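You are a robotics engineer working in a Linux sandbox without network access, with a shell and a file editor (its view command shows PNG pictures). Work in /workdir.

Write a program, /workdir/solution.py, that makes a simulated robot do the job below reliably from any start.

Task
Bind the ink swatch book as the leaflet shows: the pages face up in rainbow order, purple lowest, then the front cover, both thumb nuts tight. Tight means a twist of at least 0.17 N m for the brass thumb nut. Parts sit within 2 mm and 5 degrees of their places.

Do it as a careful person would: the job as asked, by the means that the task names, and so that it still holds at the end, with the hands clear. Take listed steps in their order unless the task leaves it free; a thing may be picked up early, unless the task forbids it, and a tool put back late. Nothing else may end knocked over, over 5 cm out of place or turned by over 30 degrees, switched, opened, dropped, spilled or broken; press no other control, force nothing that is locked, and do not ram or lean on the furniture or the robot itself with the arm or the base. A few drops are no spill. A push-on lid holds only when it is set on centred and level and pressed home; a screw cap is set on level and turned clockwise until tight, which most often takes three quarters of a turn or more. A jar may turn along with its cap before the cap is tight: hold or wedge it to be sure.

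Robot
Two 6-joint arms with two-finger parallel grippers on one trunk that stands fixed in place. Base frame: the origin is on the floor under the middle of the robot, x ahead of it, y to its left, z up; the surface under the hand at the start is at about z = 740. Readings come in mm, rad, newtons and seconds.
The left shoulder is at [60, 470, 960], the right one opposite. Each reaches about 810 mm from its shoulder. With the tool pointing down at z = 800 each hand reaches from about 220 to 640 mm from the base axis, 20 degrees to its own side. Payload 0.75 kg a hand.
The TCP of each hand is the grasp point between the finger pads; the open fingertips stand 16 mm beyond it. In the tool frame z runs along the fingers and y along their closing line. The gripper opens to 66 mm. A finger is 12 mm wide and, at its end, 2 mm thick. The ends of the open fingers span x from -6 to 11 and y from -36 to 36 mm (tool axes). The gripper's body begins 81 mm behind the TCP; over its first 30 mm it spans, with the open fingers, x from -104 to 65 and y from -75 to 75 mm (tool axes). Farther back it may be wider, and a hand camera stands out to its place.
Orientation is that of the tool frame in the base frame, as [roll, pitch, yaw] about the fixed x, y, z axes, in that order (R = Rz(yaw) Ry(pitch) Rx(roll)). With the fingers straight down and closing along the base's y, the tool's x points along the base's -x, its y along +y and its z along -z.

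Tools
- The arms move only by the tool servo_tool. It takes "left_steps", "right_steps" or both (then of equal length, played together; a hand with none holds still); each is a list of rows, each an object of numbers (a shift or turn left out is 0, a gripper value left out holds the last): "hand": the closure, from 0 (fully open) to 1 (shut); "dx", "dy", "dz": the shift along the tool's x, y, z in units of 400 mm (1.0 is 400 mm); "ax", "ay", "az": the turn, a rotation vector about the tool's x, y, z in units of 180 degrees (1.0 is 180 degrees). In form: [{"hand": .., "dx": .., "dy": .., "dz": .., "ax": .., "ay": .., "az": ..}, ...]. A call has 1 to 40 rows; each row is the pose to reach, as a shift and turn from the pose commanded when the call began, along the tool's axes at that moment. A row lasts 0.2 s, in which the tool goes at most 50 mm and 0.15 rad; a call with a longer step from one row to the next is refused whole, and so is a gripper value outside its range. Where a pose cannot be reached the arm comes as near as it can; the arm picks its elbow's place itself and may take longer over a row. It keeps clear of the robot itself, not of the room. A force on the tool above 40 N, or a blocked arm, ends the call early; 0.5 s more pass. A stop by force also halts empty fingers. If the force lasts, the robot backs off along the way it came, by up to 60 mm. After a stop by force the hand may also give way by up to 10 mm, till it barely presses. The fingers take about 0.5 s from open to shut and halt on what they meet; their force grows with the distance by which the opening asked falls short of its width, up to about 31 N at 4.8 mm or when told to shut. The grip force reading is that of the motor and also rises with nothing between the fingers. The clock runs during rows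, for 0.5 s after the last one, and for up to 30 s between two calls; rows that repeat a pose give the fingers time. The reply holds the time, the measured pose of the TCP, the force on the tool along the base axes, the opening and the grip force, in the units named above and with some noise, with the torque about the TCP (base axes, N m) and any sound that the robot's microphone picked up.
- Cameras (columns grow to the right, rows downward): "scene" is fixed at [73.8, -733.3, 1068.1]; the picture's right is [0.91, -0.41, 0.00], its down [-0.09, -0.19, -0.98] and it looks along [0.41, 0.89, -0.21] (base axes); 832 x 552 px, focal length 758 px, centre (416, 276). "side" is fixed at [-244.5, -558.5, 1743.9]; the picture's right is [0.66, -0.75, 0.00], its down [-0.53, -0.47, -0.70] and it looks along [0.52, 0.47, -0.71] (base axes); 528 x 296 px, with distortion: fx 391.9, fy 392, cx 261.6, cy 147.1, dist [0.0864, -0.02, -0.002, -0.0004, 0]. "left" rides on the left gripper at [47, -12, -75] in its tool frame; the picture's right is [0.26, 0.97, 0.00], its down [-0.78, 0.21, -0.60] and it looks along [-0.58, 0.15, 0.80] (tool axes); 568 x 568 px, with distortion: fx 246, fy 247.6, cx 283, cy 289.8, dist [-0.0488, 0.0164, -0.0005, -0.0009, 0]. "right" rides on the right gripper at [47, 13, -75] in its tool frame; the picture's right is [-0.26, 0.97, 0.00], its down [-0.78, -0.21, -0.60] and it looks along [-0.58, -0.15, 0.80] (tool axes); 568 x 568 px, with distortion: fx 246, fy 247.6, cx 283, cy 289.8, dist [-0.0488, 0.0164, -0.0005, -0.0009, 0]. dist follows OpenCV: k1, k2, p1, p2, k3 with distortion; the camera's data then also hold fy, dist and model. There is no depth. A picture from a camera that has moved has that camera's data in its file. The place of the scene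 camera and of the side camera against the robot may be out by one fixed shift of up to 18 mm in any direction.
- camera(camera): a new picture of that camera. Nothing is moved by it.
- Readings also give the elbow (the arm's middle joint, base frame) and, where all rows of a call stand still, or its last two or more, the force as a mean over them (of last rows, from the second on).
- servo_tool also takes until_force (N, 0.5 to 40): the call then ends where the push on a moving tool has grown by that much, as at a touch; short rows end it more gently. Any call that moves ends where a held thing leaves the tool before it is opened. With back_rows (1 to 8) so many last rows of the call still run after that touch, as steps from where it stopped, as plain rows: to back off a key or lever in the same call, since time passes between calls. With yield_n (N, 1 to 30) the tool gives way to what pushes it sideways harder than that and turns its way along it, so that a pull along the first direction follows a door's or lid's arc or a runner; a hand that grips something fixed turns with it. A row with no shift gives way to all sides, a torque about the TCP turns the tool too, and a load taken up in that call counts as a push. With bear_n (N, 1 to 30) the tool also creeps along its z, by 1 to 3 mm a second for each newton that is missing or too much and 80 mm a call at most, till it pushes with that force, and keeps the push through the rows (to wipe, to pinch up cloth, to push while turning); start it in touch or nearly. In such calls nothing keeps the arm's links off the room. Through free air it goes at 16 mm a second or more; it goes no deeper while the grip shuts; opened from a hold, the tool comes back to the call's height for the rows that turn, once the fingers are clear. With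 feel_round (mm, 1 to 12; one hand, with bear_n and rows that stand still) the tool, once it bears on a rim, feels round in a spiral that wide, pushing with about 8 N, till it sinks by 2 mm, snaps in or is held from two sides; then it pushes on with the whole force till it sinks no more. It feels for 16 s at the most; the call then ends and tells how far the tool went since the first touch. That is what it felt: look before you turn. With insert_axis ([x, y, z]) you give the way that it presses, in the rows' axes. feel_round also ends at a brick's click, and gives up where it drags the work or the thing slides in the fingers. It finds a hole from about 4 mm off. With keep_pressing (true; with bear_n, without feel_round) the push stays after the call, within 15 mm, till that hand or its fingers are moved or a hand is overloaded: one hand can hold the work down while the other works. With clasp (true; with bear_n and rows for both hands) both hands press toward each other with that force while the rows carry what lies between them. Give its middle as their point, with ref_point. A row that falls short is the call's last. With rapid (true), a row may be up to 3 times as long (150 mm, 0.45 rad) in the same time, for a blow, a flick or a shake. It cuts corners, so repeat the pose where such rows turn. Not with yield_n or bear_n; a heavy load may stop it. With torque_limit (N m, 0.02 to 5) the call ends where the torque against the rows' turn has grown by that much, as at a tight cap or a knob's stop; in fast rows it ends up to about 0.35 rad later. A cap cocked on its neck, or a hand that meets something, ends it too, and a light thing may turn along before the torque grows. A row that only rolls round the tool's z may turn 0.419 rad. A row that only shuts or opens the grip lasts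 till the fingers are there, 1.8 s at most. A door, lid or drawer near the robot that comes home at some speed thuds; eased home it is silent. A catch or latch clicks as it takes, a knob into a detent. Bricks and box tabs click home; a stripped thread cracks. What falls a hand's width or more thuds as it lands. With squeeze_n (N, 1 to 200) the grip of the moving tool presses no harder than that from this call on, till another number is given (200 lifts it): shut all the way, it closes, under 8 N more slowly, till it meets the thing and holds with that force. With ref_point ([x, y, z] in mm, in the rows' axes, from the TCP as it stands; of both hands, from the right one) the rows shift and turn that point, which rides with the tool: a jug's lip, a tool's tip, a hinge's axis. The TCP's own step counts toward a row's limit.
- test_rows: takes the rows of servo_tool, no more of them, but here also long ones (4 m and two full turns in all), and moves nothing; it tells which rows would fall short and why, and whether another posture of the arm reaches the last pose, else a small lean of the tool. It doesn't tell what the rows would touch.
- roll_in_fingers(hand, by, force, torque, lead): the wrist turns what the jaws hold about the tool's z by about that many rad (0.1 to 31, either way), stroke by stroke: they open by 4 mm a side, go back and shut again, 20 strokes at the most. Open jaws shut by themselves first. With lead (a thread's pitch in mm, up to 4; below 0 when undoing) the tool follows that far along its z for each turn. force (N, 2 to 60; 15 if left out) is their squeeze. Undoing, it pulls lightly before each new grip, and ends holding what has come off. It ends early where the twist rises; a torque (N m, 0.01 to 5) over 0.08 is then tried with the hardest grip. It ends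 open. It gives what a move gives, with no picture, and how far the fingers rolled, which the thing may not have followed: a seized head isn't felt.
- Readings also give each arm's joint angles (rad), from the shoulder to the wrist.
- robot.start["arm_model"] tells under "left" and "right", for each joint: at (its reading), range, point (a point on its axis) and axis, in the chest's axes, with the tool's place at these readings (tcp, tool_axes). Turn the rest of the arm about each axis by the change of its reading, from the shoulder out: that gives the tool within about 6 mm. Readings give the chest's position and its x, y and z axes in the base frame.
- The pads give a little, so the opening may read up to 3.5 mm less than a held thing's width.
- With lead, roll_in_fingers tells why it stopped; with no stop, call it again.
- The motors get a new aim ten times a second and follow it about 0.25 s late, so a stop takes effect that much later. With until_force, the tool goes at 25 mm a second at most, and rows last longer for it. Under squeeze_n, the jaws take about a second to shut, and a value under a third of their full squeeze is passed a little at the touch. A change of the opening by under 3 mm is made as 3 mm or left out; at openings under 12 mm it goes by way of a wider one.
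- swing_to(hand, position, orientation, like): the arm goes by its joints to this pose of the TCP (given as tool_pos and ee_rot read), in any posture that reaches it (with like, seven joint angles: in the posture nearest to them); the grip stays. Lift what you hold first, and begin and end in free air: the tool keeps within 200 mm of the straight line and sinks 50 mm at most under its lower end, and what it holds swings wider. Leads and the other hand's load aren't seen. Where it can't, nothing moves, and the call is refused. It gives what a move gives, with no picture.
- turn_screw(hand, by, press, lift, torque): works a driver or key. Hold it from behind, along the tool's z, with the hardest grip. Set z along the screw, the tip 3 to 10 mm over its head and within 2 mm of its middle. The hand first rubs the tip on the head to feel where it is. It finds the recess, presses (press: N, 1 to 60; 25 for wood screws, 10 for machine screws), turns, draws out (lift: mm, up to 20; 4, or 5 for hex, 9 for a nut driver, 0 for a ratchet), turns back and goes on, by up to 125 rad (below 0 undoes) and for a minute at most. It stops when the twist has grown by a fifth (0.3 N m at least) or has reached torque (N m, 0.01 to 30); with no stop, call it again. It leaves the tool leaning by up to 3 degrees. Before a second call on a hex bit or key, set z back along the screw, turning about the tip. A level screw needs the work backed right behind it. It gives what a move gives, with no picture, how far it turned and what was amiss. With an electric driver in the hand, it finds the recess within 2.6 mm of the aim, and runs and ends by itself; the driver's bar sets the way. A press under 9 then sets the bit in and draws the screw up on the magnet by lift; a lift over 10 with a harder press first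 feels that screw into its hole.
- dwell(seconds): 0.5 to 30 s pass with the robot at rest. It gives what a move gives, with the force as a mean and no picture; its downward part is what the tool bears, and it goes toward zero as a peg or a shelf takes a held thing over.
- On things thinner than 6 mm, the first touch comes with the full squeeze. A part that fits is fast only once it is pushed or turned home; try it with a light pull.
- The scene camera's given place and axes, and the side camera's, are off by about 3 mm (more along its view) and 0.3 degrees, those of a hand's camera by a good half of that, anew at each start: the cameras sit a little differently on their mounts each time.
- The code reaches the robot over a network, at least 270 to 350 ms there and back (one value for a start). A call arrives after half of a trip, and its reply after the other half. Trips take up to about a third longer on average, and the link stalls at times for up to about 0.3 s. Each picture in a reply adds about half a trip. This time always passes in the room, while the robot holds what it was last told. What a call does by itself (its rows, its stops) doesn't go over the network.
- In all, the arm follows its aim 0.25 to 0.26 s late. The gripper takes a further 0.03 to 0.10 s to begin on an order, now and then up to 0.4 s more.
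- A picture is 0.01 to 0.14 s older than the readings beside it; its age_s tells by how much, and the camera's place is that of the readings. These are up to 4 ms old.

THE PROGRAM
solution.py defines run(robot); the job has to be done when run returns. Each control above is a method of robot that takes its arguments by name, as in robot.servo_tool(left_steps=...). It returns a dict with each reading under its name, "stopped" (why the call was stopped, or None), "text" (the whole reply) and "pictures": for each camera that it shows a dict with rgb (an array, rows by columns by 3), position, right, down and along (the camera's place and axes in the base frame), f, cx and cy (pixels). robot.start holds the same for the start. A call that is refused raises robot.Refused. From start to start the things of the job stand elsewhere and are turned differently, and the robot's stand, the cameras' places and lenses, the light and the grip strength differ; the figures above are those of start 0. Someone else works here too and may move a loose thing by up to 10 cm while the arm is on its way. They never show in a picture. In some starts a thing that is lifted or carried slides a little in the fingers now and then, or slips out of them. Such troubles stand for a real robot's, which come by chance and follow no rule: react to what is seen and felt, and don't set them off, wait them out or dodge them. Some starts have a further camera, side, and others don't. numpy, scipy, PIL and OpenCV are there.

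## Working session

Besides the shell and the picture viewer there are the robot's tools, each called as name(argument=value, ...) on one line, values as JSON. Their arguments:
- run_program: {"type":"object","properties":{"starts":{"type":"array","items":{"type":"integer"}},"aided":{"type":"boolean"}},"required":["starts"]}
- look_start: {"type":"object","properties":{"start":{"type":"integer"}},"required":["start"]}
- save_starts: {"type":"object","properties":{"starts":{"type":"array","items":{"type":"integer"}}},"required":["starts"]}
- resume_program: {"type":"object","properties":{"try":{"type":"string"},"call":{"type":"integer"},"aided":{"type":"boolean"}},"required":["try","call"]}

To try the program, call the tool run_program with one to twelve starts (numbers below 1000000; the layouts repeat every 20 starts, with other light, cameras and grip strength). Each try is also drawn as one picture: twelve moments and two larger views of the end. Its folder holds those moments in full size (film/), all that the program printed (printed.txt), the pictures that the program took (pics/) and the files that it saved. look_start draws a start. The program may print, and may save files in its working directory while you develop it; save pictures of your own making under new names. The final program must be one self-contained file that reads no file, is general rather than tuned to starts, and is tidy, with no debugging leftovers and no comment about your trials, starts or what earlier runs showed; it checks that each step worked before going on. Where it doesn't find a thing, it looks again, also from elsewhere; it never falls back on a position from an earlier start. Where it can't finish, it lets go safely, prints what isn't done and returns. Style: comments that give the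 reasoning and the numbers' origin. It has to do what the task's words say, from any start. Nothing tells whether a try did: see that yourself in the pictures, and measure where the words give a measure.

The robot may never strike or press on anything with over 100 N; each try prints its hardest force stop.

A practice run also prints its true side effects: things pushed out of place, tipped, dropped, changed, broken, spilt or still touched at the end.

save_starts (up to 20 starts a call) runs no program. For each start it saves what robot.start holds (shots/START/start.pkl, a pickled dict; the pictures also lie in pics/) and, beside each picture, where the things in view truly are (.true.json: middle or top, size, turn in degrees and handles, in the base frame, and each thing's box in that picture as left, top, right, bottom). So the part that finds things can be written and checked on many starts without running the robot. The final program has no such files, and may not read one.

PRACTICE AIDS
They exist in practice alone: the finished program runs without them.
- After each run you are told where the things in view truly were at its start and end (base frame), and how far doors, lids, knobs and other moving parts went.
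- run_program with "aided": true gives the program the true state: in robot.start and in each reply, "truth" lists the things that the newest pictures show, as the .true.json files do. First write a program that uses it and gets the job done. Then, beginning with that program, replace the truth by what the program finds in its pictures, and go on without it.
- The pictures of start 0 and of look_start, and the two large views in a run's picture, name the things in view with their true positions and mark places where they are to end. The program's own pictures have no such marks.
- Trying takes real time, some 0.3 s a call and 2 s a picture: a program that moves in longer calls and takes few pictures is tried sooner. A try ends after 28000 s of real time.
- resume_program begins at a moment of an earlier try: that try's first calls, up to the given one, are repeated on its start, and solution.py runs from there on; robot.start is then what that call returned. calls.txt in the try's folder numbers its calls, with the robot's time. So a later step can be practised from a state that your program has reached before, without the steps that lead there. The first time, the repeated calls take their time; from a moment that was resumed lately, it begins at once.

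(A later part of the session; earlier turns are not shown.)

```bash
cd /workdir; sed -n 1,330p dev/c_job.py
```

```text
# ------------------------------------------------------------------------------------- the grips
DOWN = pose(R=np.diag([1., -1., -1.]))
NUT_SEAT = np.array([2.8, 0., TIP[2] - KNURL_H / 2])  # the place of a nut's waist: amid the pads
NUT_OPENING = 44.
FINGER_ENDS = TIP + lattice([0], (OPENING / 2, -OPENING / 2), [0])
LEANS = np.arange(-32, 43, 2) * DEG  # at either end the gripper's body is 25 mm over the finger ends


def page_grip(side, along, lean, slant):
    """The tool's pose in a page's frame, pinching its long edges; the rest is narrower than the page.

    The grip's place along the page, its lean about the closing line and a slight slant across the
    page all bring the wrist nearer to the shoulder. The finger ends reach 1.5 mm under the page.
    """
    R = rot((0, slant, 0)) @ rot(UP * side * np.pi / 2) @ DOWN[:3, :3] @ rot((0, -lean, 0))
    depth = THICK + 1.5 + 16 * abs(slant) - TIP_HALF * np.sin(abs(lean))
    return pose((0, along, -depth), R) @ pose(-TIP)


# At a slant of 9 degrees the lower finger comes down to the board.
CHOICES = lattice((1, -1), range(-52, 53, 4), range(-12, 37, 3), (0, -5, 5, -9, 9)) * (1, 1, DEG, DEG)
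GRIPS = np.array([page_grip(*choice) for choice in CHOICES])
AWKWARD = ((CHOICES[:, 1:] / (45, 28 * DEG, 7 * DEG)) ** 2).sum(1)
OUTLINE = box(-32, HALF_X, -HALF_Y, HALF_Y, ANY, 6)[:, :3]  # of a page with its tab
# A page may be laid on a rest askew and off its middle, as long as the rest bears its centre.
ON_REST = [(flat(rot(UP * turn) @ (0, shift, 0), turn), 0.8 + abs(turn) + abs(shift) / 40)
           for turn, shift in lattice(np.array([0, -20, 20]) * DEG, (0, -12, 12))]


def page_grips(page):
    """The grips for a page as it lies. If one long edge is up, the fingers still close level."""
    roll = np.arctan2(page[2, 0], page[2, 2])
    return inv(page) @ raised(page @ pose(R=rot((0, roll, 0))), -HALF_X * abs(page[2, 0])) @ GRIPS


def pinch(waist, heading, lean):
    """The tool's pose round a nut, leaning about the level line on which the fingers close."""
    return flat(waist, heading) @ DOWN @ pose(R=rot((0, -lean, 0))) @ pose(-NUT_SEAT)


def nut_grip(arm, top, turn=0., lean=0.):
    """The pinch of an upright nut, leaning by at least lean, or as far as a well bent arm needs."""
    waist = top + NUT_WAIST
    T = pinch(waist, arm.heading(waist) - turn, lean)
    return arm.leaned(T, waist, T[:3, 1], spare=11.)


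def lean_of(T):
    return np.pi - tilt_of(T)


def footprint(T, width, opening, margin=5.5):
    """Points under and round the fingers' ends on their way from an opening to a width, for any tool poses."""
    side = np.linspace(width / 2 + 2, opening / 2 + 1 + margin, 4)
    return apply_all(T, lattice(np.linspace(-1, 1, 4) * (TIP_HALF + margin), np.r_[side, -side], [0]) + TIP)


def hull(opening):
    """Points all through the widening space that the fingers sweep, and 8 mm under the gripper's body."""
    x, y, back = lattice((-1, 0, 1), np.linspace(-1, 1, 7), (14, 22, 32, 44, 58, 72)).T
    fingers = np.c_[x * (TIP_HALF + 0.45 * back), y * (opening / 2 + 2 + 0.45 * back), -back] + TIP
    return np.r_[fingers, lattice(np.linspace(-104, 65, 11), range(-75, 76, 15), [-73])]


# --------------------------------------------------------------------------------------- the job
CLEAR = 100.  # TCP over the board while travelling: posts 49, fingers and nut 22, the arm's sag 16
SQUEEZE, HARDEST = 12., 200.  # the first holds a page firmly; a harder pinch levers it out of level
TWIST = 0.33  # the 0.17 N m asked, 0.04 of friction in the reading, and four times its noise
SEARCH = [(0, 0), (-40, 130), (-40, -130), (-90, 0), (50, 0), (0, 250), (0, -250), (50, 130), (50, -130),
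          (-130, 190), (-130, -190), (-160, 60), (-160, -60)]
ASIDE = [(0, 0), (0, 0), (-1.3, 0), (1.3, 0), (0, 1.3), (0, -1.3)]  # the aim at a post, miss by miss


class Job:
    def __init__(self, robot):
        self.arms = [Arm(robot, side) for side in ('left', 'right')]
        self.map = Map(self.arms)
        self.rests = {}        # by name, the mark where each page was found: its rest
        self.stack = []        # names of the pages on the posts
        self.nuts = []         # the poses of loose nuts
        self.fastened = []     # the holes with a tight nut on them
        self.lost = {}         # by name, the spot under the hand when a part slipped out
        self.snags = []        # where the finger ends were in grips that have just failed
        self.misses = 0        # how often the part in turn has missed the posts
        self.out = set(self.arms)  # arms that are not parked
        self.briefed = set()   # arms that have seen the book from close by
        self.load = None       # (arm, name, its pose in the tool, where it came from)
        for arm in self.arms:
            self.enter(arm, arm.first)

    # What is known
    def middle(self):
        if 'book' in self.map.index:
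            return self.book()[:3, 3]
        places = ([self.map.marks[i][:3] for i in self.rests.values()]
                  or [arm.first.given[:3, 3] for arm in self.arms])
        return np.r_[(np.min(places, 0) + np.max(places, 0))[:2] / 2, self.map.board + BOOK_TOP]

    def book(self, height=0.):
        x, y, _, yaw = self.map.marks[self.map.index['book']]
        return flat((x, y, self.map.board + BOOK_TOP + height), yaw)

    def top(self):
        """Name and pose of the stack's top page, if there is one."""
        return self.stack and (self.stack[-1], self.book(THICK * len(self.stack)))

    def pages(self):
        return {name: self.map.place(name) for name in ORDER if name in self.map.index}

    def ground(self, points, lifted):
        """How high the board, or what lies on it, comes at these points, once a part is lifted."""
        boxes = [(self.book(THICK * len(self.stack)), 31, 70)]
        boxes += [(pose(self.post(hole)), 8, 8) for hole in HOLES]
        boxes += [(raised(self.map.mark(i), -THICK), 14, 45) for i in self.rests.values()]
        boxes += [(pose(apply(nut, NUT_WAIST) + 8 * UP), NUT_R, NUT_R) for nut in self.nuts]
        for name, T in self.pages().items():
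            if name != lifted:
                boxes += [(T, HALF_X, HALF_Y)] + [(T @ pose((-28, y, 0)), 4, 9) for y in [TAB[name]] if y]
        relief = np.full((800, 800), self.map.board)  # in millimetre cells round the book
        origin = self.book()[:2, 3] - 400.5
        for T, x, y in sorted(boxes, key=lambda box: box[0][2, 3]):
            outline = apply(T, lattice((-x - 1, x + 1), (-y - 1, y + 1), [0]))[[0, 1, 3, 2], :2]
            cv2.fillConvexPoly(relief, np.int32(outline - origin), T[2, 3])
        cell = np.clip(np.int32(points[..., :2] - origin), 0, 799)
        return relief[cell[..., 1], cell[..., 0]]

    def hindrance(self, T, opening, lifted):
        """Rates tool poses: bad where a grip has failed, infinite where more than the finger ends would touch."""
        P = apply_all(T, hull(opening))
        snagged = norm(apply_all(T, FINGER_ENDS[:1]) - np.reshape(self.snags, (-1, 3))) < 12
        return np.where((P[..., 2] < self.ground(P, lifted)).any(-1), np.inf, 4 * snagged.sum(-1))

    def nearest_arm(self, point):
        return min(self.arms, key=lambda arm: norm(arm.shoulder() - point))

    # Looking
    def enter(self, arm, pic, expected=None, book=False):
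        """Puts the parts at rest in a picture on the map, and returns their names."""
        camera = arm.camera()
        for hole in self.fastened:
            pic.mask_nut(inv(camera) @ pose(self.seat(hole)))
        # A vague fit, as of a page with one end hidden, may be 10 % off and must not move a mark.
        fits = {name: fit for name, fit in find_pages(pic, camera, self.map.board).items()
                if name not in self.map.index or fit.doubt() < 0.008}
        fits.pop(self.load and self.load[1], None)
        if expected and expected[0] not in fits:
            fits[expected[0]] = track_page(pic, inv(camera) @ expected[1], expected[0])
        if book and self.stack:
            top = fits.get(self.stack[-1])
            fits['book'] = top and track_posts(pic, top, THICK * len(self.stack))
        elif book:
            fits['book'] = ('book' in self.map.index and track_book(pic, inv(camera) @ self.book())
                            or find_book(pic, camera, self.map.board, self.middle()[:2]))
        fits = {name: fit for name, fit in fits.items() if fit}
        if book == 'anew' and 'book' in fits:
            for name in fits:
                self.map.forget(name)
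        self.map.add(arm, fits)
        for name in fits:
            if name == 'book' or name in self.stack:
                self.map.fix_height(name, BOOK_TOP + THICK * ['book', *self.stack].index(name))
                continue
            rest = self.map.mark(self.rests.setdefault(name, self.map.index[name]))
            if norm(gap(rest, self.map.place(name)) * (1, 1, 1, 100, 100, 100)) < 25:
                self.rests[name] = self.map.index[name]  # the latest look is the best
                self.map.fix_height(name, PAGE_TOP)
        return set(fits)

    def view(self, arm, point, distance=120., turn=0.):
        T = flat(point, arm.heading(point) - turn) @ DOWN @ pose((0, 0, -distance))
        self.travel(arm, arm.leaned(T, point, spare=5.))
        return arm.picture()

    def search(self, what, spots, found):
        """Looks at the given spots and then all over the board, until found(arm, picture)."""
        for turn in (0., 0.9):
            for k in range(-len(spots), len(SEARCH)):
                spot = spots[k] if k < 0 else self.middle() + (*SEARCH[k], 0)
                arm = self.nearest_arm(spot)
                if found(arm, self.view(arm, spot, turn=turn * arm.sense)):
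                    return
        raise Trouble(f'{what} is nowhere to be seen')

    def brief(self, arm):
        """Two close looks at the book from different sides."""
        good = 0
        for turn in (0., 0.8, -0.8, 0.4):
            pic = self.view(arm, self.book()[:3, 3], 85., turn * arm.sense)
            good += 'book' in self.enter(arm, pic, self.top(), book=True)
            if good == 2:
                self.briefed.add(arm)
                return
        self.seek_book()
        raise Trouble('the book is not where it was')

    def rehearse(self, arm, grip):
        """Looks at the book from the very posture of threading, where the arm's remaining errors cancel."""
        if arm not in self.briefed:
            self.brief(arm)
        page = self.book(POST_H + 25)
        self.travel(arm, arm.leaned(page @ grip, page[:3, 3]))
        if 'book' not in self.enter(arm, arm.picture(), self.top(), book=True):
            self.brief(arm)

    def seek_book(self):
        self.search('the book', [], lambda arm, pic: 'book' in self.enter(arm, pic, book=True))

    # Moving
    def travel(self, arm, T):
        """Goes to a pose by way of the clear height, once the other arm is out of the way."""
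        for other in self.out - {arm}:
            self.park(other)
        self.out.add(arm)
        level = self.map.board + CLEAR

        def above(T):
            T = raised(T, max(level - T[2, 3], 0))
            return arm.joints(arm.leaned(T, T[:3, 3]))
        arm.move(arm.ascent(level - 25) + [above(arm.tool()), above(T)] + [arm.joints(T)] * 2)

    def park(self, arm):
        """In front of its own shoulder, well over anything on the table."""
        spot = arm.shoulder() * (1, 0.85, 1) + (280, 0, 0)
        high = raised(arm.tool(), max(self.map.board + 170 - arm.tool()[2, 3], 0))
        arm.move(arm.ascent(self.map.board + 75) + [arm.joints(arm.leaned(high, high[:3, 3])),
                                                  arm.joints(flat(spot, arm.heading(spot)) @ DOWN)])
        self.out.discard(arm)

    def come_down(self, arm, T, opening, lifted, tolerance, press=0.):
        """Approaches a pose next to the work, then sinks the last 5 mm, or as far as there is room."""
        floor = self.ground(footprint(T, arm.width, opening, 3.), lifted).max() - press
        T = raised(T, max(floor - lowest_tip(T, max(arm.width, opening)), 0))
        arm.approach(raised(T, 5), tolerance)
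        arm.lower(arm.tool()[2, 3] - T[2, 3])

    # Handling any part
    def grasp(self, arm, name, part, T, width, squeeze):
        """Shuts the fingers at T on a part lying at the pose part, and lifts it."""
        self.snags += list(apply(T, FINGER_ENDS))
        self.come_down(arm, T, width, name, 1., press=1.)  # on the board, the ends have to be right down
        arm.shut(squeeze)
        self.map.forget(name)
        if not 0.7 * width < arm.width < width + 3.5:
            raise Trouble(f'the grip on the {name} part reads {arm.width} mm')
        self.load = (arm, name, inv(T) @ part, part)
        arm.move(arm.ascent(T[2, 3] + 45))
        self.check_load()
        self.snags = []

    def check_load(self):
        """Measures how the part sits in the fingers now; returns its pose in the base frame."""
        arm, name, held, source = self.load
        pic = arm.picture()
        if arm.width < 15:
            raise Trouble(f'the {name} part has slipped out')
        fit = track_held(pic, arm.mount(), held, name)
        if not fit:
            raise Trouble(f'the {name} part cannot be made out in the fingers')
        held = arm.mount() @ fit.T
        self.load = (arm, name, held, source)
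        if name == 'nut':
            pic.mask_nut(fit.T)
        self.enter(arm, pic, name == 'nut' and self.top())
        return arm.tool() @ held

    def carrying(self, part):
        """The tool pose that puts the held part at this pose, tipped a little if reach needs it."""
        arm, _, held, _ = self.load
        return arm.leaned(part @ inv(held), part[:3, 3])

    def slide_on(self, height, holes, place):
        """Lowers the held part until the post tips are 4 mm up its holes.

        place() is the pose over the post tips; it is asked anew because each look refines the map.
        A hole catches its post from about 2 mm off. A miss levers the part in the fingers, and a
        second one would lever it out, so the part then has to be gripped anew.
        """
        arm, aim = self.load[0], pose((*ASIDE[self.misses % len(ASIDE)], height))
        self.travel(arm, self.carrying(raised(place(), height + 35)))
        arm.approach(self.carrying(raised(aim @ place(), 13)))
        self.check_load()
        arm.approach(self.carrying(raised(aim @ place(), 2.5)), 0.55, apply(self.load[2], holes))
        tips = place()[2, 3]
        arm.lower(apply(arm.tool() @ self.load[2], holes)[:, 2].max() - tips + 7)
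        if apply(self.check_load(), holes)[:, 2].max() > tips - 3.5:
            self.misses += 1
            raise Trouble(f'the {self.load[1]} part has missed the posts')
        self.misses = 0

    def put_down(self, part):
        """Lays the held part at a pose, or lets it go just above where it would not get there level."""
        arm = self.load[0]
        T = self.carrying(raised(part, 1))
        self.travel(arm, raised(T, 45))
        arm.approach(raised(T, 20))
        self.come_down(arm, T, OPENING, None, 2.)
        self.release()

    def release(self, opening=OPENING):
        arm, self.load = self.load[0], None
        arm.open(opening)

    def recover(self):
        """After a failed step: a part still in the fingers goes back where it came from."""
        if self.load:
            arm, name, held, source = self.load
            arm.rest(2.)  # empty fingers have shut by then
            if arm.width < 15:
                self.lost[name] = [(arm.tool() @ held)[:3, 3] * (1, 1, 0) + self.map.board * UP]
            else:
                try:
                    self.put_down(source)
                except Trouble as trouble:
                    print('Could not lay the part back:', trouble)
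        self.load = None
        self.briefed.clear()
        for arm in self.out:
            arm.open()

    def persist(self, step, *args):
        """Repeats a step, which starts from whatever it sees, until it reports its goal reached."""
        for _ in range(12):
            try:
                if step(*args):
                    return
            except Trouble as trouble:
                print('Trying again:', trouble)
                self.recover()
```

```bash
cd /workdir; sed -n 331,630p dev/c_job.py; cat dev/z_debug.py
```

```text
        raise Trouble('it failed again and again')

    # The pages
    def grip_costs(self, name, page, grips=GRIPS):
        """By arm and grip, how awkward it is to take a page from a pose or lay it there."""
        T = page @ grips
        under = apply(page, CHOICES[:, [1]] * (0, 1, 0) - THICK * UP)[:, 2] - HALF_X * abs(page[2, 0])
        blocked = self.ground(footprint(T, 2 * HALF_X, OPENING), name).max(1) - under
        # Where the finger ends cannot pass under the page, they have to stand square on the ground.
        cost = 3 * np.maximum(blocked - 1.5, 0) + (blocked > -4) * 10 * (CHOICES[:, 2] ** 2 + abs(CHOICES[:, 3]))
        cost += np.where(blocked > THICK, np.inf, self.hindrance(T, OPENING, name))
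        if TAB[name] is not None:
            cost[np.abs(CHOICES[:, 1] - TAB[name]) < 20] = np.inf
        return np.array([cost + arm.effort(T) for arm in self.arms])

    def plan(self, name, page):
        """Arm, grip and, unless the page can go straight to the posts, a rest to lay it on first.

        That is the case if the posts are too far for a handy grip, or if the page has fallen askew or
        onto something. None if the page offers no grip.
        """
        grips = page_grips(page)
        take = AWKWARD + self.grip_costs(name, page, grips)
        thread = 2 * np.array([arm.effort(self.book(POST_H + THICK) @ GRIPS) for arm in self.arms])
        beneath = self.ground(apply(page, OUTLINE), name).max() - self.map.board
        askew = tilt_of(page) > 4 * DEG or beneath > PAGE_TOP - 1
        cost, stop = np.where(askew, np.inf, take + thread), None
        for (offset, toll), rest in product(ON_REST, map(self.map.mark, self.rests.values())):
            there = rest @ offset
            free = self.ground(apply(there, OUTLINE), name).max() < there[2, 3] - 1.5
            if free and take.min() / 2 + toll < cost.min():  # a mere hand-over needs less care: half
                via = ((take + self.grip_costs(name, there, grips)) / 2 + toll
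                       + (AWKWARD + self.grip_costs(name, there) + thread).min())
                if via.min() < cost.min():
                    cost, stop = via, there
        a, g = np.unravel_index(cost.argmin(), cost.shape)
        return (self.arms[a], grips[g], stop) if cost[a, g] < np.inf else None

    def shove(self, name, page):
        """Pushes a wedged page half its length on, with the shut fingers against one of its ends."""
        options = []
        for x, y, heading, lean in lattice((0, -12, 12), (HALF_Y, -HALF_Y), range(0, 360, 30), (0, 15, 30)):
            push = -HALF_Y * unit(page[:3, 1] * (y, y, 0))
            T = pinch(apply(page, (x, y, -1)), heading * DEG, lean * DEG)  # the ends 3 mm under the page
            track = np.array([pose(push * part) @ T for part in np.linspace(-0.25, 1, 6)])
            rise = max(self.ground(footprint(track, 0, 0, 2.), name).max() + 1 - lowest_tip(T, 0), 0)
            ahead = self.ground(apply(page, OUTLINE) + push, name).mean() - self.map.board
            cost = rise + ahead / 3 + abs(x) / 12 + lean / 30 + self.hindrance(track, 0, name).max()
            options += [(cost + arm.effort(track).max(), arm, raised(track[0], rise), push)
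                        for arm in self.arms if rise < 5]
        cost, arm, T, push = min(options, key=lambda option: option[0], default=[np.inf] * 4)
        if cost == np.inf:
            raise Trouble(f'the {name} page is out of reach')
        self.map.forget(name)
        self.travel(arm, raised(T, 60))
        arm.shut(SQUEEZE)
        try:
            arm.approach(raised(T, 20))
            self.come_down(arm, T, 0., name, 1.5)
            arm.glide(1.25 * push)
        finally:  # the fingers must not open down there
            arm.move(arm.ascent(T[2, 3] + 60))
        arm.open()

    def bind(self, name):
        """Brings a page one stage nearer to the stack; True once it is seen lying there."""
        seat = (name, self.book(THICK * (len(self.stack) + 1)))
        if name not in self.map.index:
            spots = self.lost.pop(name, []) + [T[:3, 3] for n, T in self.map.latest.items() if n == name]
            self.search(f'the {name} page', spots, lambda arm, pic: name in self.enter(arm, pic))
        page = self.map.place(name)
        # The holes have 0.6 mm of play; a page that is 2.5 mm off is not on the posts.
        if norm(apply(page, HOLES) - apply(seat[1], HOLES)).max() < 2.5:
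            self.stack.append(name)
            self.map.fix_height(name, BOOK_TOP + THICK * len(self.stack))
            return True
        plan = self.plan(name, page)
        if not plan:  # a look from afar or past a finger may have misled
            self.map.forget(name)
            arm = self.nearest_arm(page[:3, 3])
            if name in self.enter(arm, self.view(arm, page[:3, 3], 85.), (name, page)):
                if not self.plan(name, self.map.place(name)):
                    self.shove(name, self.map.place(name))
            return False
        arm, grip, stop = plan
        if stop is None:
            self.rehearse(arm, grip)
            page = self.map.place(name)
        self.travel(arm, arm.leaned(raised(page @ grip, 45), page[:3, 3]))
        arm.approach(arm.leaned(raised(page @ grip, 22), page[:3, 3]))
        if name not in self.enter(arm, arm.picture(), (name, page)):
            self.map.forget(name)
            return False
        page, planned = self.map.place(name), page
        if norm(apply(page, HOLES) - apply(planned, HOLES)).max() > 12:
            return False
        self.grasp(arm, name, page, arm.leaned(page @ grip, page[:3, 3]), 2 * HALF_X, SQUEEZE)
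        if stop is not None:
            self.put_down(stop)
            seat = (name, stop)
        else:
            self.slide_on(THICK, HOLES - UP * THICK, lambda: self.book(POST_H))
            # The finger ends would land on the stack before the page does: it drops the last bit.
            room = min(lowest_tip(arm.tool(), arm.width), (arm.tool() @ self.load[2])[2, 3] - THICK)
            arm.lower(room - (seat[1][2, 3] - THICK) - 1.2)
            self.release()
        arm.move(arm.ascent(arm.tool()[2, 3] + 45))
        self.enter(arm, arm.picture(), seat)
        return False

    # The nuts
    def post(self, hole, height=POST_H):
        return apply(self.book(height), hole)

    def seat(self, hole):
        """Where a nut's top is when it is screwed home; it starts 6.5 mm higher."""
        return self.post(hole, THICK * len(ORDER) + NUT_H)

    def nut_on(self, arm, pic, hole):
        """Where the top of the nut on this post is seen, or None."""
        fit = track_nut(pic, inv(arm.camera()) @ pose(self.seat(hole) + 3.5 * UP), 4.5)
        return fit and (arm.camera() @ fit.T)[:3, 3]

    def spot_nuts(self, arm, pic):
        """Notes the loose nuts in a picture; a nut cannot lie deeper than what is under it."""
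        self.enter(arm, pic)
        self.nuts = []
        for fit in find_nuts(pic, arm.camera(), self.book()[:3, 3]):
            nut = arm.camera() @ fit.T
            waist = apply(nut, [NUT_WAIST])
            if waist[0, 2] > self.ground(waist, None)[0]:
                self.nuts.append(nut)
        return self.nuts

    def pinch_costs(self, arm, T, opening):
        ends = apply_all(T, TIP[None])[..., 0, 2]
        blocked = self.ground(footprint(T, 2 * NUT_R, opening), None).max(-1) - ends
        return arm.effort(T) + np.maximum(blocked, 0) + self.hindrance(T, opening, None)

    def plan_nut(self, arm, nut, tip):
        """Arm and tool pose to take a nut with.

        An upright nut is taken with the lean that the tool needs at the post's tip. A fallen one is
        taken leaning one way, to be laid down leaning the other.
        """
        if not fallen(nut):
            turns = np.array([0, 1, -1, 2, -2, 3, -3]) * 0.45
            lean = lean_of(nut_grip(arm, tip + NUT_H * UP))
            T = np.array([nut_grip(arm, nut[:3, 3], turn, lean) for turn in turns])
            return arm, T[(self.pinch_costs(arm, T, NUT_OPENING) + np.abs(turns)).argmin()]
        T = np.array([pinch(apply(nut, NUT_WAIST), *way) for way in lattice(np.arange(0, 360, 6) * DEG, LEANS)])
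        x, y, z = (nut[:3, 2] @ T[:, :3, :3]).T  # the nut's axis in the tool
        upright = np.abs(np.arctan2(-x, -z) - LEANS.mean())  # how far from a middling lean it stands up
        cost = 10 * np.maximum(upright - np.ptp(LEANS) / 2, 0) + upright + 10 * np.abs(y)
        cost = np.array([cost + self.pinch_costs(arm, T, NUT_OPENING) for arm in self.arms])
        if cost.min() == np.inf:
            raise Trouble('the fallen nut is out of reach')
        a, g = np.unravel_index(cost.argmin(), cost.shape)
        return self.arms[a], T[g]

    def inspect_nut(self, arm, nut, grip):
        """The pose of a nut as seen from just over its grip."""
        waist = apply(nut, NUT_WAIST)
        self.travel(arm, arm.leaned(raised(grip, 50), waist))
        arm.open(NUT_OPENING)
        arm.approach(arm.leaned(raised(grip, 24), waist))
        pic = arm.picture()
        self.enter(arm, pic)
        fit = nut_at(pic, arm.camera(), waist, nut[:3, :3], 12.)
        if not fit:
            self.lost['nut'] = [waist]
            raise Trouble('the nut is no longer where it was')
        return arm.camera() @ fit.T

    def right_nut(self):
        """Lays the held nut on the bare board, as upright as the tool can lean.

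        From upside down that takes two goes, by way of its rim.
        """
        arm, _, held, source = self.load
        lean = np.clip(np.arctan2(-held[0, 2], -held[2, 2]), LEANS[0], LEANS[-1])
        spots = [spot for spot in apply(self.book(NUT_R - BOOK_TOP), lattice((-100, -80), range(-60, 61, 30), [0]))
                 if self.ground(ring(spot, 25., ANY)[:, :3], None).max() == self.map.board] or [source[:3, 3]]
        T = np.array([pinch(spot, turn * DEG, lean) for spot in spots for turn in range(0, 360, 15)])
        part = T[self.pinch_costs(arm, T, OPENING).argmin()] @ held
        self.put_down(raised(part, self.map.board - apply(part, NUT_PARTS)[..., 2].min()))
        self.lost['nut'] = [part[:3, 3]]

    def fetch_nut(self, arm, hole):
        """Sets the handiest loose nut on a post, or, if that has fallen over, turns it toward upright."""
        tip = self.post(hole)
        self.search('a loose nut', self.lost.pop('nut', []) + [nut[:3, 3] for nut in self.nuts], self.spot_nuts)
        self.nuts.sort(key=lambda nut: (fallen(nut), norm(nut[:3, 3] - tip)))
        seen = self.nuts.pop(0)
        for _ in range(3):  # the close look may show that it lies another way
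            nut = seen
            taker, grip = self.plan_nut(arm, nut, tip)
            nut = nut if fallen(nut) else flat(nut[:3, 3], yaw_of(grip))
            seen = self.inspect_nut(taker, nut, grip)
            if not fallen(inv(nut) @ seen):
                break
        else:
            raise Trouble('it is not clear how the nut lies')
        shift = pose(apply(seen, NUT_WAIST) - apply(nut, NUT_WAIST))
        self.grasp(taker, 'nut', shift @ nut, shift @ grip, 2 * NUT_R, HARDEST)
        if fallen(nut):
            self.right_nut()
        else:
            self.slide_on(NUT_H, [-UP * NUT_H], lambda: flat(self.post(hole), arm.heading(tip)))
            self.release(NUT_OPENING)

    def stroke(self, arm, top):
        """The tool poses of one clockwise stroke round a post, slow enough to stop in time.

        Where the tool has to lean to get there, it swings round the post's axis for as far as
        the lean has to grow by 3.5 degrees at most, which the pads give way to.
        """
        lean = lean_of(nut_grip(arm, top))
        half = min(np.arccos(lean / (lean + 3.5 * DEG)), 52 * DEG)
        return [nut_grip(arm, top, turn) for turn in np.arange(-half, half, 0.05)]

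    def tighten(self, arm, path):
        """Turns on in small steps, reading the twist at rest after each; True once it is enough."""
        twists = [0.]
        for q in path:
            arm.move([q] * 3)
            twists.append(arm.moment[2])
            if np.mean(twists[-2:]) > TWIST:
                return True
        return False

    def screw(self, arm, hole):
        """Turns the nut down, 1 mm a turn, in strokes; True once it has taken the full twist."""
        axis = first = self.seat(hole) + 2 * UP  # the fingers keep 6 mm clear of the cover
        arm.open(NUT_OPENING)
        home, turned = False, 0.
        while turned < 10 * 2 * np.pi:  # 6.5 turns are due
            poses = self.stroke(arm, axis)
            path = np.array([arm.joints(T) for T in poses])
            arm.approach(poses[0], 1., onward=path[6] - path[0])
            turned += 0.05 * len(path)
            top = self.nut_on(arm, arm.picture(), hole)
            if top is None:
                raise Trouble('the nut is not to be seen on its post')
            # Each stroke drags the loose board by about 0.1 mm: aim up to 1 mm against that drift.
            drift = (top - first) * (1, 1, 0)
            axis = first + drift * (1 - min(1.3, 1 / norm(drift)))
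            if norm((apply(arm.tool(), NUT_SEAT) - top)[:2]) > 2:
                continue
            arm.shut(HARDEST if home else SQUEEZE)
            if abs(arm.width - 2 * NUT_R) > 3.5:
                raise Trouble('the fingers have missed the nut')
            path = path[1:] + arm.aim - path[0]
            tight = home and self.tighten(arm, path)
            stopped = home or arm.play(path, torque_limit=0.15)
            arm.open(NUT_OPENING)
            if tight:
                return True
            home = stopped and top[2] < self.seat(hole)[2] + 1.5
        return False

    def fasten(self, hole):
        """Sets a nut on a post unless one is there, and screws it home; True once it is tight."""
        arm = self.nearest_arm(self.post(hole))
        self.travel(arm, raised(nut_grip(arm, self.post(hole)), 60))
        arm.approach(raised(nut_grip(arm, self.post(hole)), 42))
        pic = arm.picture()
        if self.nut_on(arm, pic, hole) is None:
            # The board is loose and creeps while a nut is turned: older looks no longer count.
            if 'book' not in self.enter(arm, pic, self.top(), book='anew'):
                self.brief(arm)
            self.fetch_nut(arm, hole)
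            return False
        tight = self.screw(arm, hole)
        arm.move(arm.ascent(self.seat(hole)[2] + 40))
        top = self.nut_on(arm, arm.picture(), hole)
        if tight and top is not None and top[2] < self.seat(hole)[2] + 1.5:
            self.fastened.append(hole)
            return True
        return False


def run(robot):
    job = Job(robot)
    left = [f'the {name} page' for name in ORDER[:-1]] + ['the cover', 'one nut', 'the other nut']
    try:
        job.seek_book()
        for step, what in [(job.bind, name) for name in ORDER] + [(job.fasten, hole) for hole in HOLES]:
            job.persist(step, what)
            print('Done:', left.pop(0))
    except (Trouble, robot.Refused) as trouble:
        print(f'Giving up on {left[0]}: {trouble}. Not done:', ', '.join(left))
        job.recover()
    for arm in job.arms:
        job.park(arm)


# ---- development logging (not part of the final program)
import pickle, time, traceback, sys
np.set_printoptions(precision=2, suppress=True, linewidth=200)
LOG = []; _f = open('dbg.txt', 'w'); _t = [0.]; _job = []
def dbg(*a): print(f'[{_t[0]:6.1f}]', *a, file=_f, flush=True)
def six(T): return f'{T[:3,3]} yaw {np.degrees(yaw_of(T)):.1f} tilt {np.degrees(rotvec(T @ pose(R=rot(-UP*yaw_of(T)))))[:2]}'
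class Spy:
    def __init__(s, robot): s.r = robot; s.start = robot.start; s.Refused = robot.Refused; s.n = 0
    def __getattr__(s, name):
        def call(**k):
            s.n += 1
            try: r = getattr(s.r, name)(**k)
            except Exception as e: dbg('REFUSED', name, e); raise
            _t[0] = r.get('time_s', _t[0]); LOG.append((s.n, name, k, {a: b for a, b in r.items() if a != 'pictures'}))
            extra = [l for l in r['text'].split('\n') if l and not l.startswith(('left', 'right', 'chest', 'time_s', 'picture'))]
            if name == 'camera': dbg(f'   #{s.n} picture', k['camera'])
            elif r.get('stopped') or extra: dbg(f'   #{s.n}', name, extra)
            return r
        return call
def wrap(cls, name, before=None, after=None):
    f = getattr(cls, name)
    def g(self, *a, **k):
        if before: before(self, *a, **k)
        r = f(self, *a, **k)
        if after: after(self, r, *a, **k)
        return r
    setattr(cls, name, g)
def F(arm): r = LOG[-1][3]; return f"#{LOG[-1][0]} F {r.get(arm.side+'_ft_force')} M {r.get(arm.side+'_moment')} w {arm.width} g {r.get(arm.side+'_grip_force')}"
_n = [0]
wrap(Arm, 'approach', lambda s, *a, **k: _n.__setitem__(0, len(LOG)),
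     lambda s, r, T, *a, **k: dbg('  approach', s.side, T[:3,3], 'x', len(LOG)-_n[0], 'miss', gap(s.tool(), T)*[1,1,1,57,57,57], 'lag', s.lag*1e3, F(s)))
wrap(Arm, 'lower', lambda s, *a, **k: setattr(s, '_T', s.tool()), lambda s, r, d, **k: dbg(f'  lower {d:.1f} went', gap(s.tool(), s._T)*[1,1,1,57,57,57], F(s)))
wrap(Arm, 'shut', lambda s, *a, **k: setattr(s, '_T', s.tool()), lambda s, r, *a: dbg('  shut went', gap(s.tool(), s._T)*[1,1,1,57,57,57], F(s)))
wrap(Arm, 'open', lambda s, *a, **k: setattr(s, '_T', s.tool()), lambda s, r, *a: dbg('  open went', gap(s.tool(), s._T)*[1,1,1,57,57,57], F(s)))
wrap(Arm, 'play', None, lambda s, r, *a, **k: ('torque_limit' in k or sys._getframe(3).f_code.co_name == 'tighten') and dbg('  stroke', r and r[:20], s.tool()[:3,3], 'q-aim', (s.q-s.aim)*1e3, F(s)))
def _added(s, r, arm, fits):
    dbg('    saw', ' '.join(f"{n}({f.share:.2f},{gap(s.latest[n], s.mark(s.index[n]))[:3].round(1)})" for n, f in fits.items()), '| marks', len(s.marks))
wrap(Map, 'add', None, _added)
wrap(Job, 'check_load', lambda s: setattr(s, '_H', s.load[2]), lambda s, r: dbg('  held', six(r), 'slip', gap(inv(s._H) @ s.load[2], np.eye(4))*[1,1,1,57,57,57]))
wrap(Job, 'bind', lambda s, n: dbg('BIND', n, n in s.map.index and six(s.map.place(n)), 'book', six(s.book())))
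wrap(Job, 'fasten', lambda s, h: dbg('FASTEN', h, s.post(h)))
wrap(Job, 'nut_on', None, lambda s, r, arm, pic, hole: dbg('  nut_on', r is not None and (r - s.seat(hole), 'in tool', apply(inv(arm.tool()), r + NUT_WAIST) - NUT_SEAT)))
wrap(Job, 'spot_nuts', None, lambda s, r, *a: dbg('  nuts', [six(T) for T in r]))
wrap(Job, 'recover', lambda s: dbg('RECOVER', traceback.format_exc().strip().split('\n')[-1]))
wrap(Job, 'shove', lambda s, n, p: dbg('SHOVE', n, six(p)))
wrap(Arm, 'glide', lambda s, v: (setattr(s, '_T', s.tool()), dbg('  glide', v)), lambda s, r, v: dbg('  glide went', gap(s.tool(), s._T)*[1,1,1,57,57,57], F(s)))
wrap(Job, 'rehearse', lambda s, *a: dbg('  rehearse'))
wrap(Job, 'plan', None, lambda s, r, *a: dbg('  no plan', six(a[1])) if r is None else dbg('  plan', r[0].side, CHOICES[np.abs(page_grips(a[1])-r[1]).sum((1,2)).argmin()]*[1,1,57.3,57.3], 'relay', r[2] is not None and six(r[2])))
wrap(Job, '__init__', None, lambda s, r, *a: _job.append(s))
from types import SimpleNamespace as NS
def checkpoint(j):
    ix = j.arms.index
    st = dict(arms=[{k: v for k, v in a.__dict__.items() if k not in ('robot', 'first')} for a in j.arms],
              map={**{k: v for k, v in j.map.__dict__.items() if k != 'arms'},
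                   'sightings': [(ix(a), q, {n: (i, NS(T=f.T, cov=f.cov)) for n, (i, f) in e.items()}) for a, q, e in j.map.sightings]},
              job={k: ({ix(a) for a in v} if k in ('out', 'briefed') else v) for k, v in j.__dict__.items() if k not in ('arms', 'map', 'load')})
    n = LOG[-1][0] if LOG else 0
    pickle.dump(st, open(f'state{n}.pkl', 'wb')); dbg('CHECKPOINT', n)
def restore(robot, run, n):
    st = pickle.load(open(f'/workdir/runs/{run}/state{n}.pkl', 'rb')); j = Job.__new__(Job); j.arms = []; robot.n = n
    for d in st['arms']:
        a = Arm.__new__(Arm); a.__dict__.update(d, robot=robot); j.arms.append(a)
    j.map = Map.__new__(Map); j.map.__dict__.update(st['map'], arms=j.arms)
    j.map.sightings = [(j.arms[a], q, e) for a, q, e in j.map.sightings]
    j.__dict__.update({k: ({j.arms[a] for a in v} if k in ('out', 'briefed') else v) for k, v in st['job'].items()}, load=None)
    j.__dict__.setdefault('snags', []); j.__dict__.setdefault('misses', 0); _job.append(j); return j
wrap(Job, 'bind', lambda s, n: n in s.map.index and checkpoint(s))
wrap(Job, 'fasten', lambda s, h: checkpoint(s))
_run = run
def run(robot):
    t0 = time.time()
    try: _run(Spy(robot))
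    except Exception: dbg(traceback.format_exc()); raise
    finally:
        j = _job[0]
        for a in j.arms: dbg(a.side, np.degrees(a.error[:6]), a.error[6:9], np.degrees(a.error[9:]))
        dbg('rests', {n: j.map.marks[i][:3].round(1).tolist() for n, i in j.rests.items()})
        dbg('real', time.time()-t0, 'calls', len(LOG))
        pickle.dump(LOG, open('log.pkl', 'wb'))
        for a in j.arms: a.robot = None; a.first = None
def advance(j, robot, run, n0, n1):
    for n, name, k, r in pickle.load(open(f'/workdir/runs/{run}/log.pkl', 'rb')):
        if n0 < n <= n1:
            for a in j.arms:
                rows = k.get(a.side + '_steps')
                if a.side + '_tool_pos' in r: a.take(r)
                if rows:
                    w = rows[-1]; j.out.add(a)
                    a.aim = a.q.copy() if r['stopped'] else a.solve(a.chain(a.aim)[0] @ twist(np.r_[np.array([w['dx'], w['dy'], w['dz']]) * 400, np.array([w['ax'], w['ay'], w['az']]) * np.pi]), a.q)
    robot.n = n1
def truth(robot, tag):
    for t in robot.camera(camera='scene').get('truth', []):
        if tag in t.get('name', '') and 'shirt' not in t['name'] and 'posts' not in t['name']: dbg('TRUTH', {k: v for k, v in t.items() if k not in ('box', 'size')})
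```

```bash
cd /workdir; ./build.sh; mkdir -p tmp/dev_ctx8; cp dev/a_vision.py dev/b_arm.py dev/c_job.py dev/z_debug.py tmp/dev_ctx8/
```

```text
1625 solution.py
```

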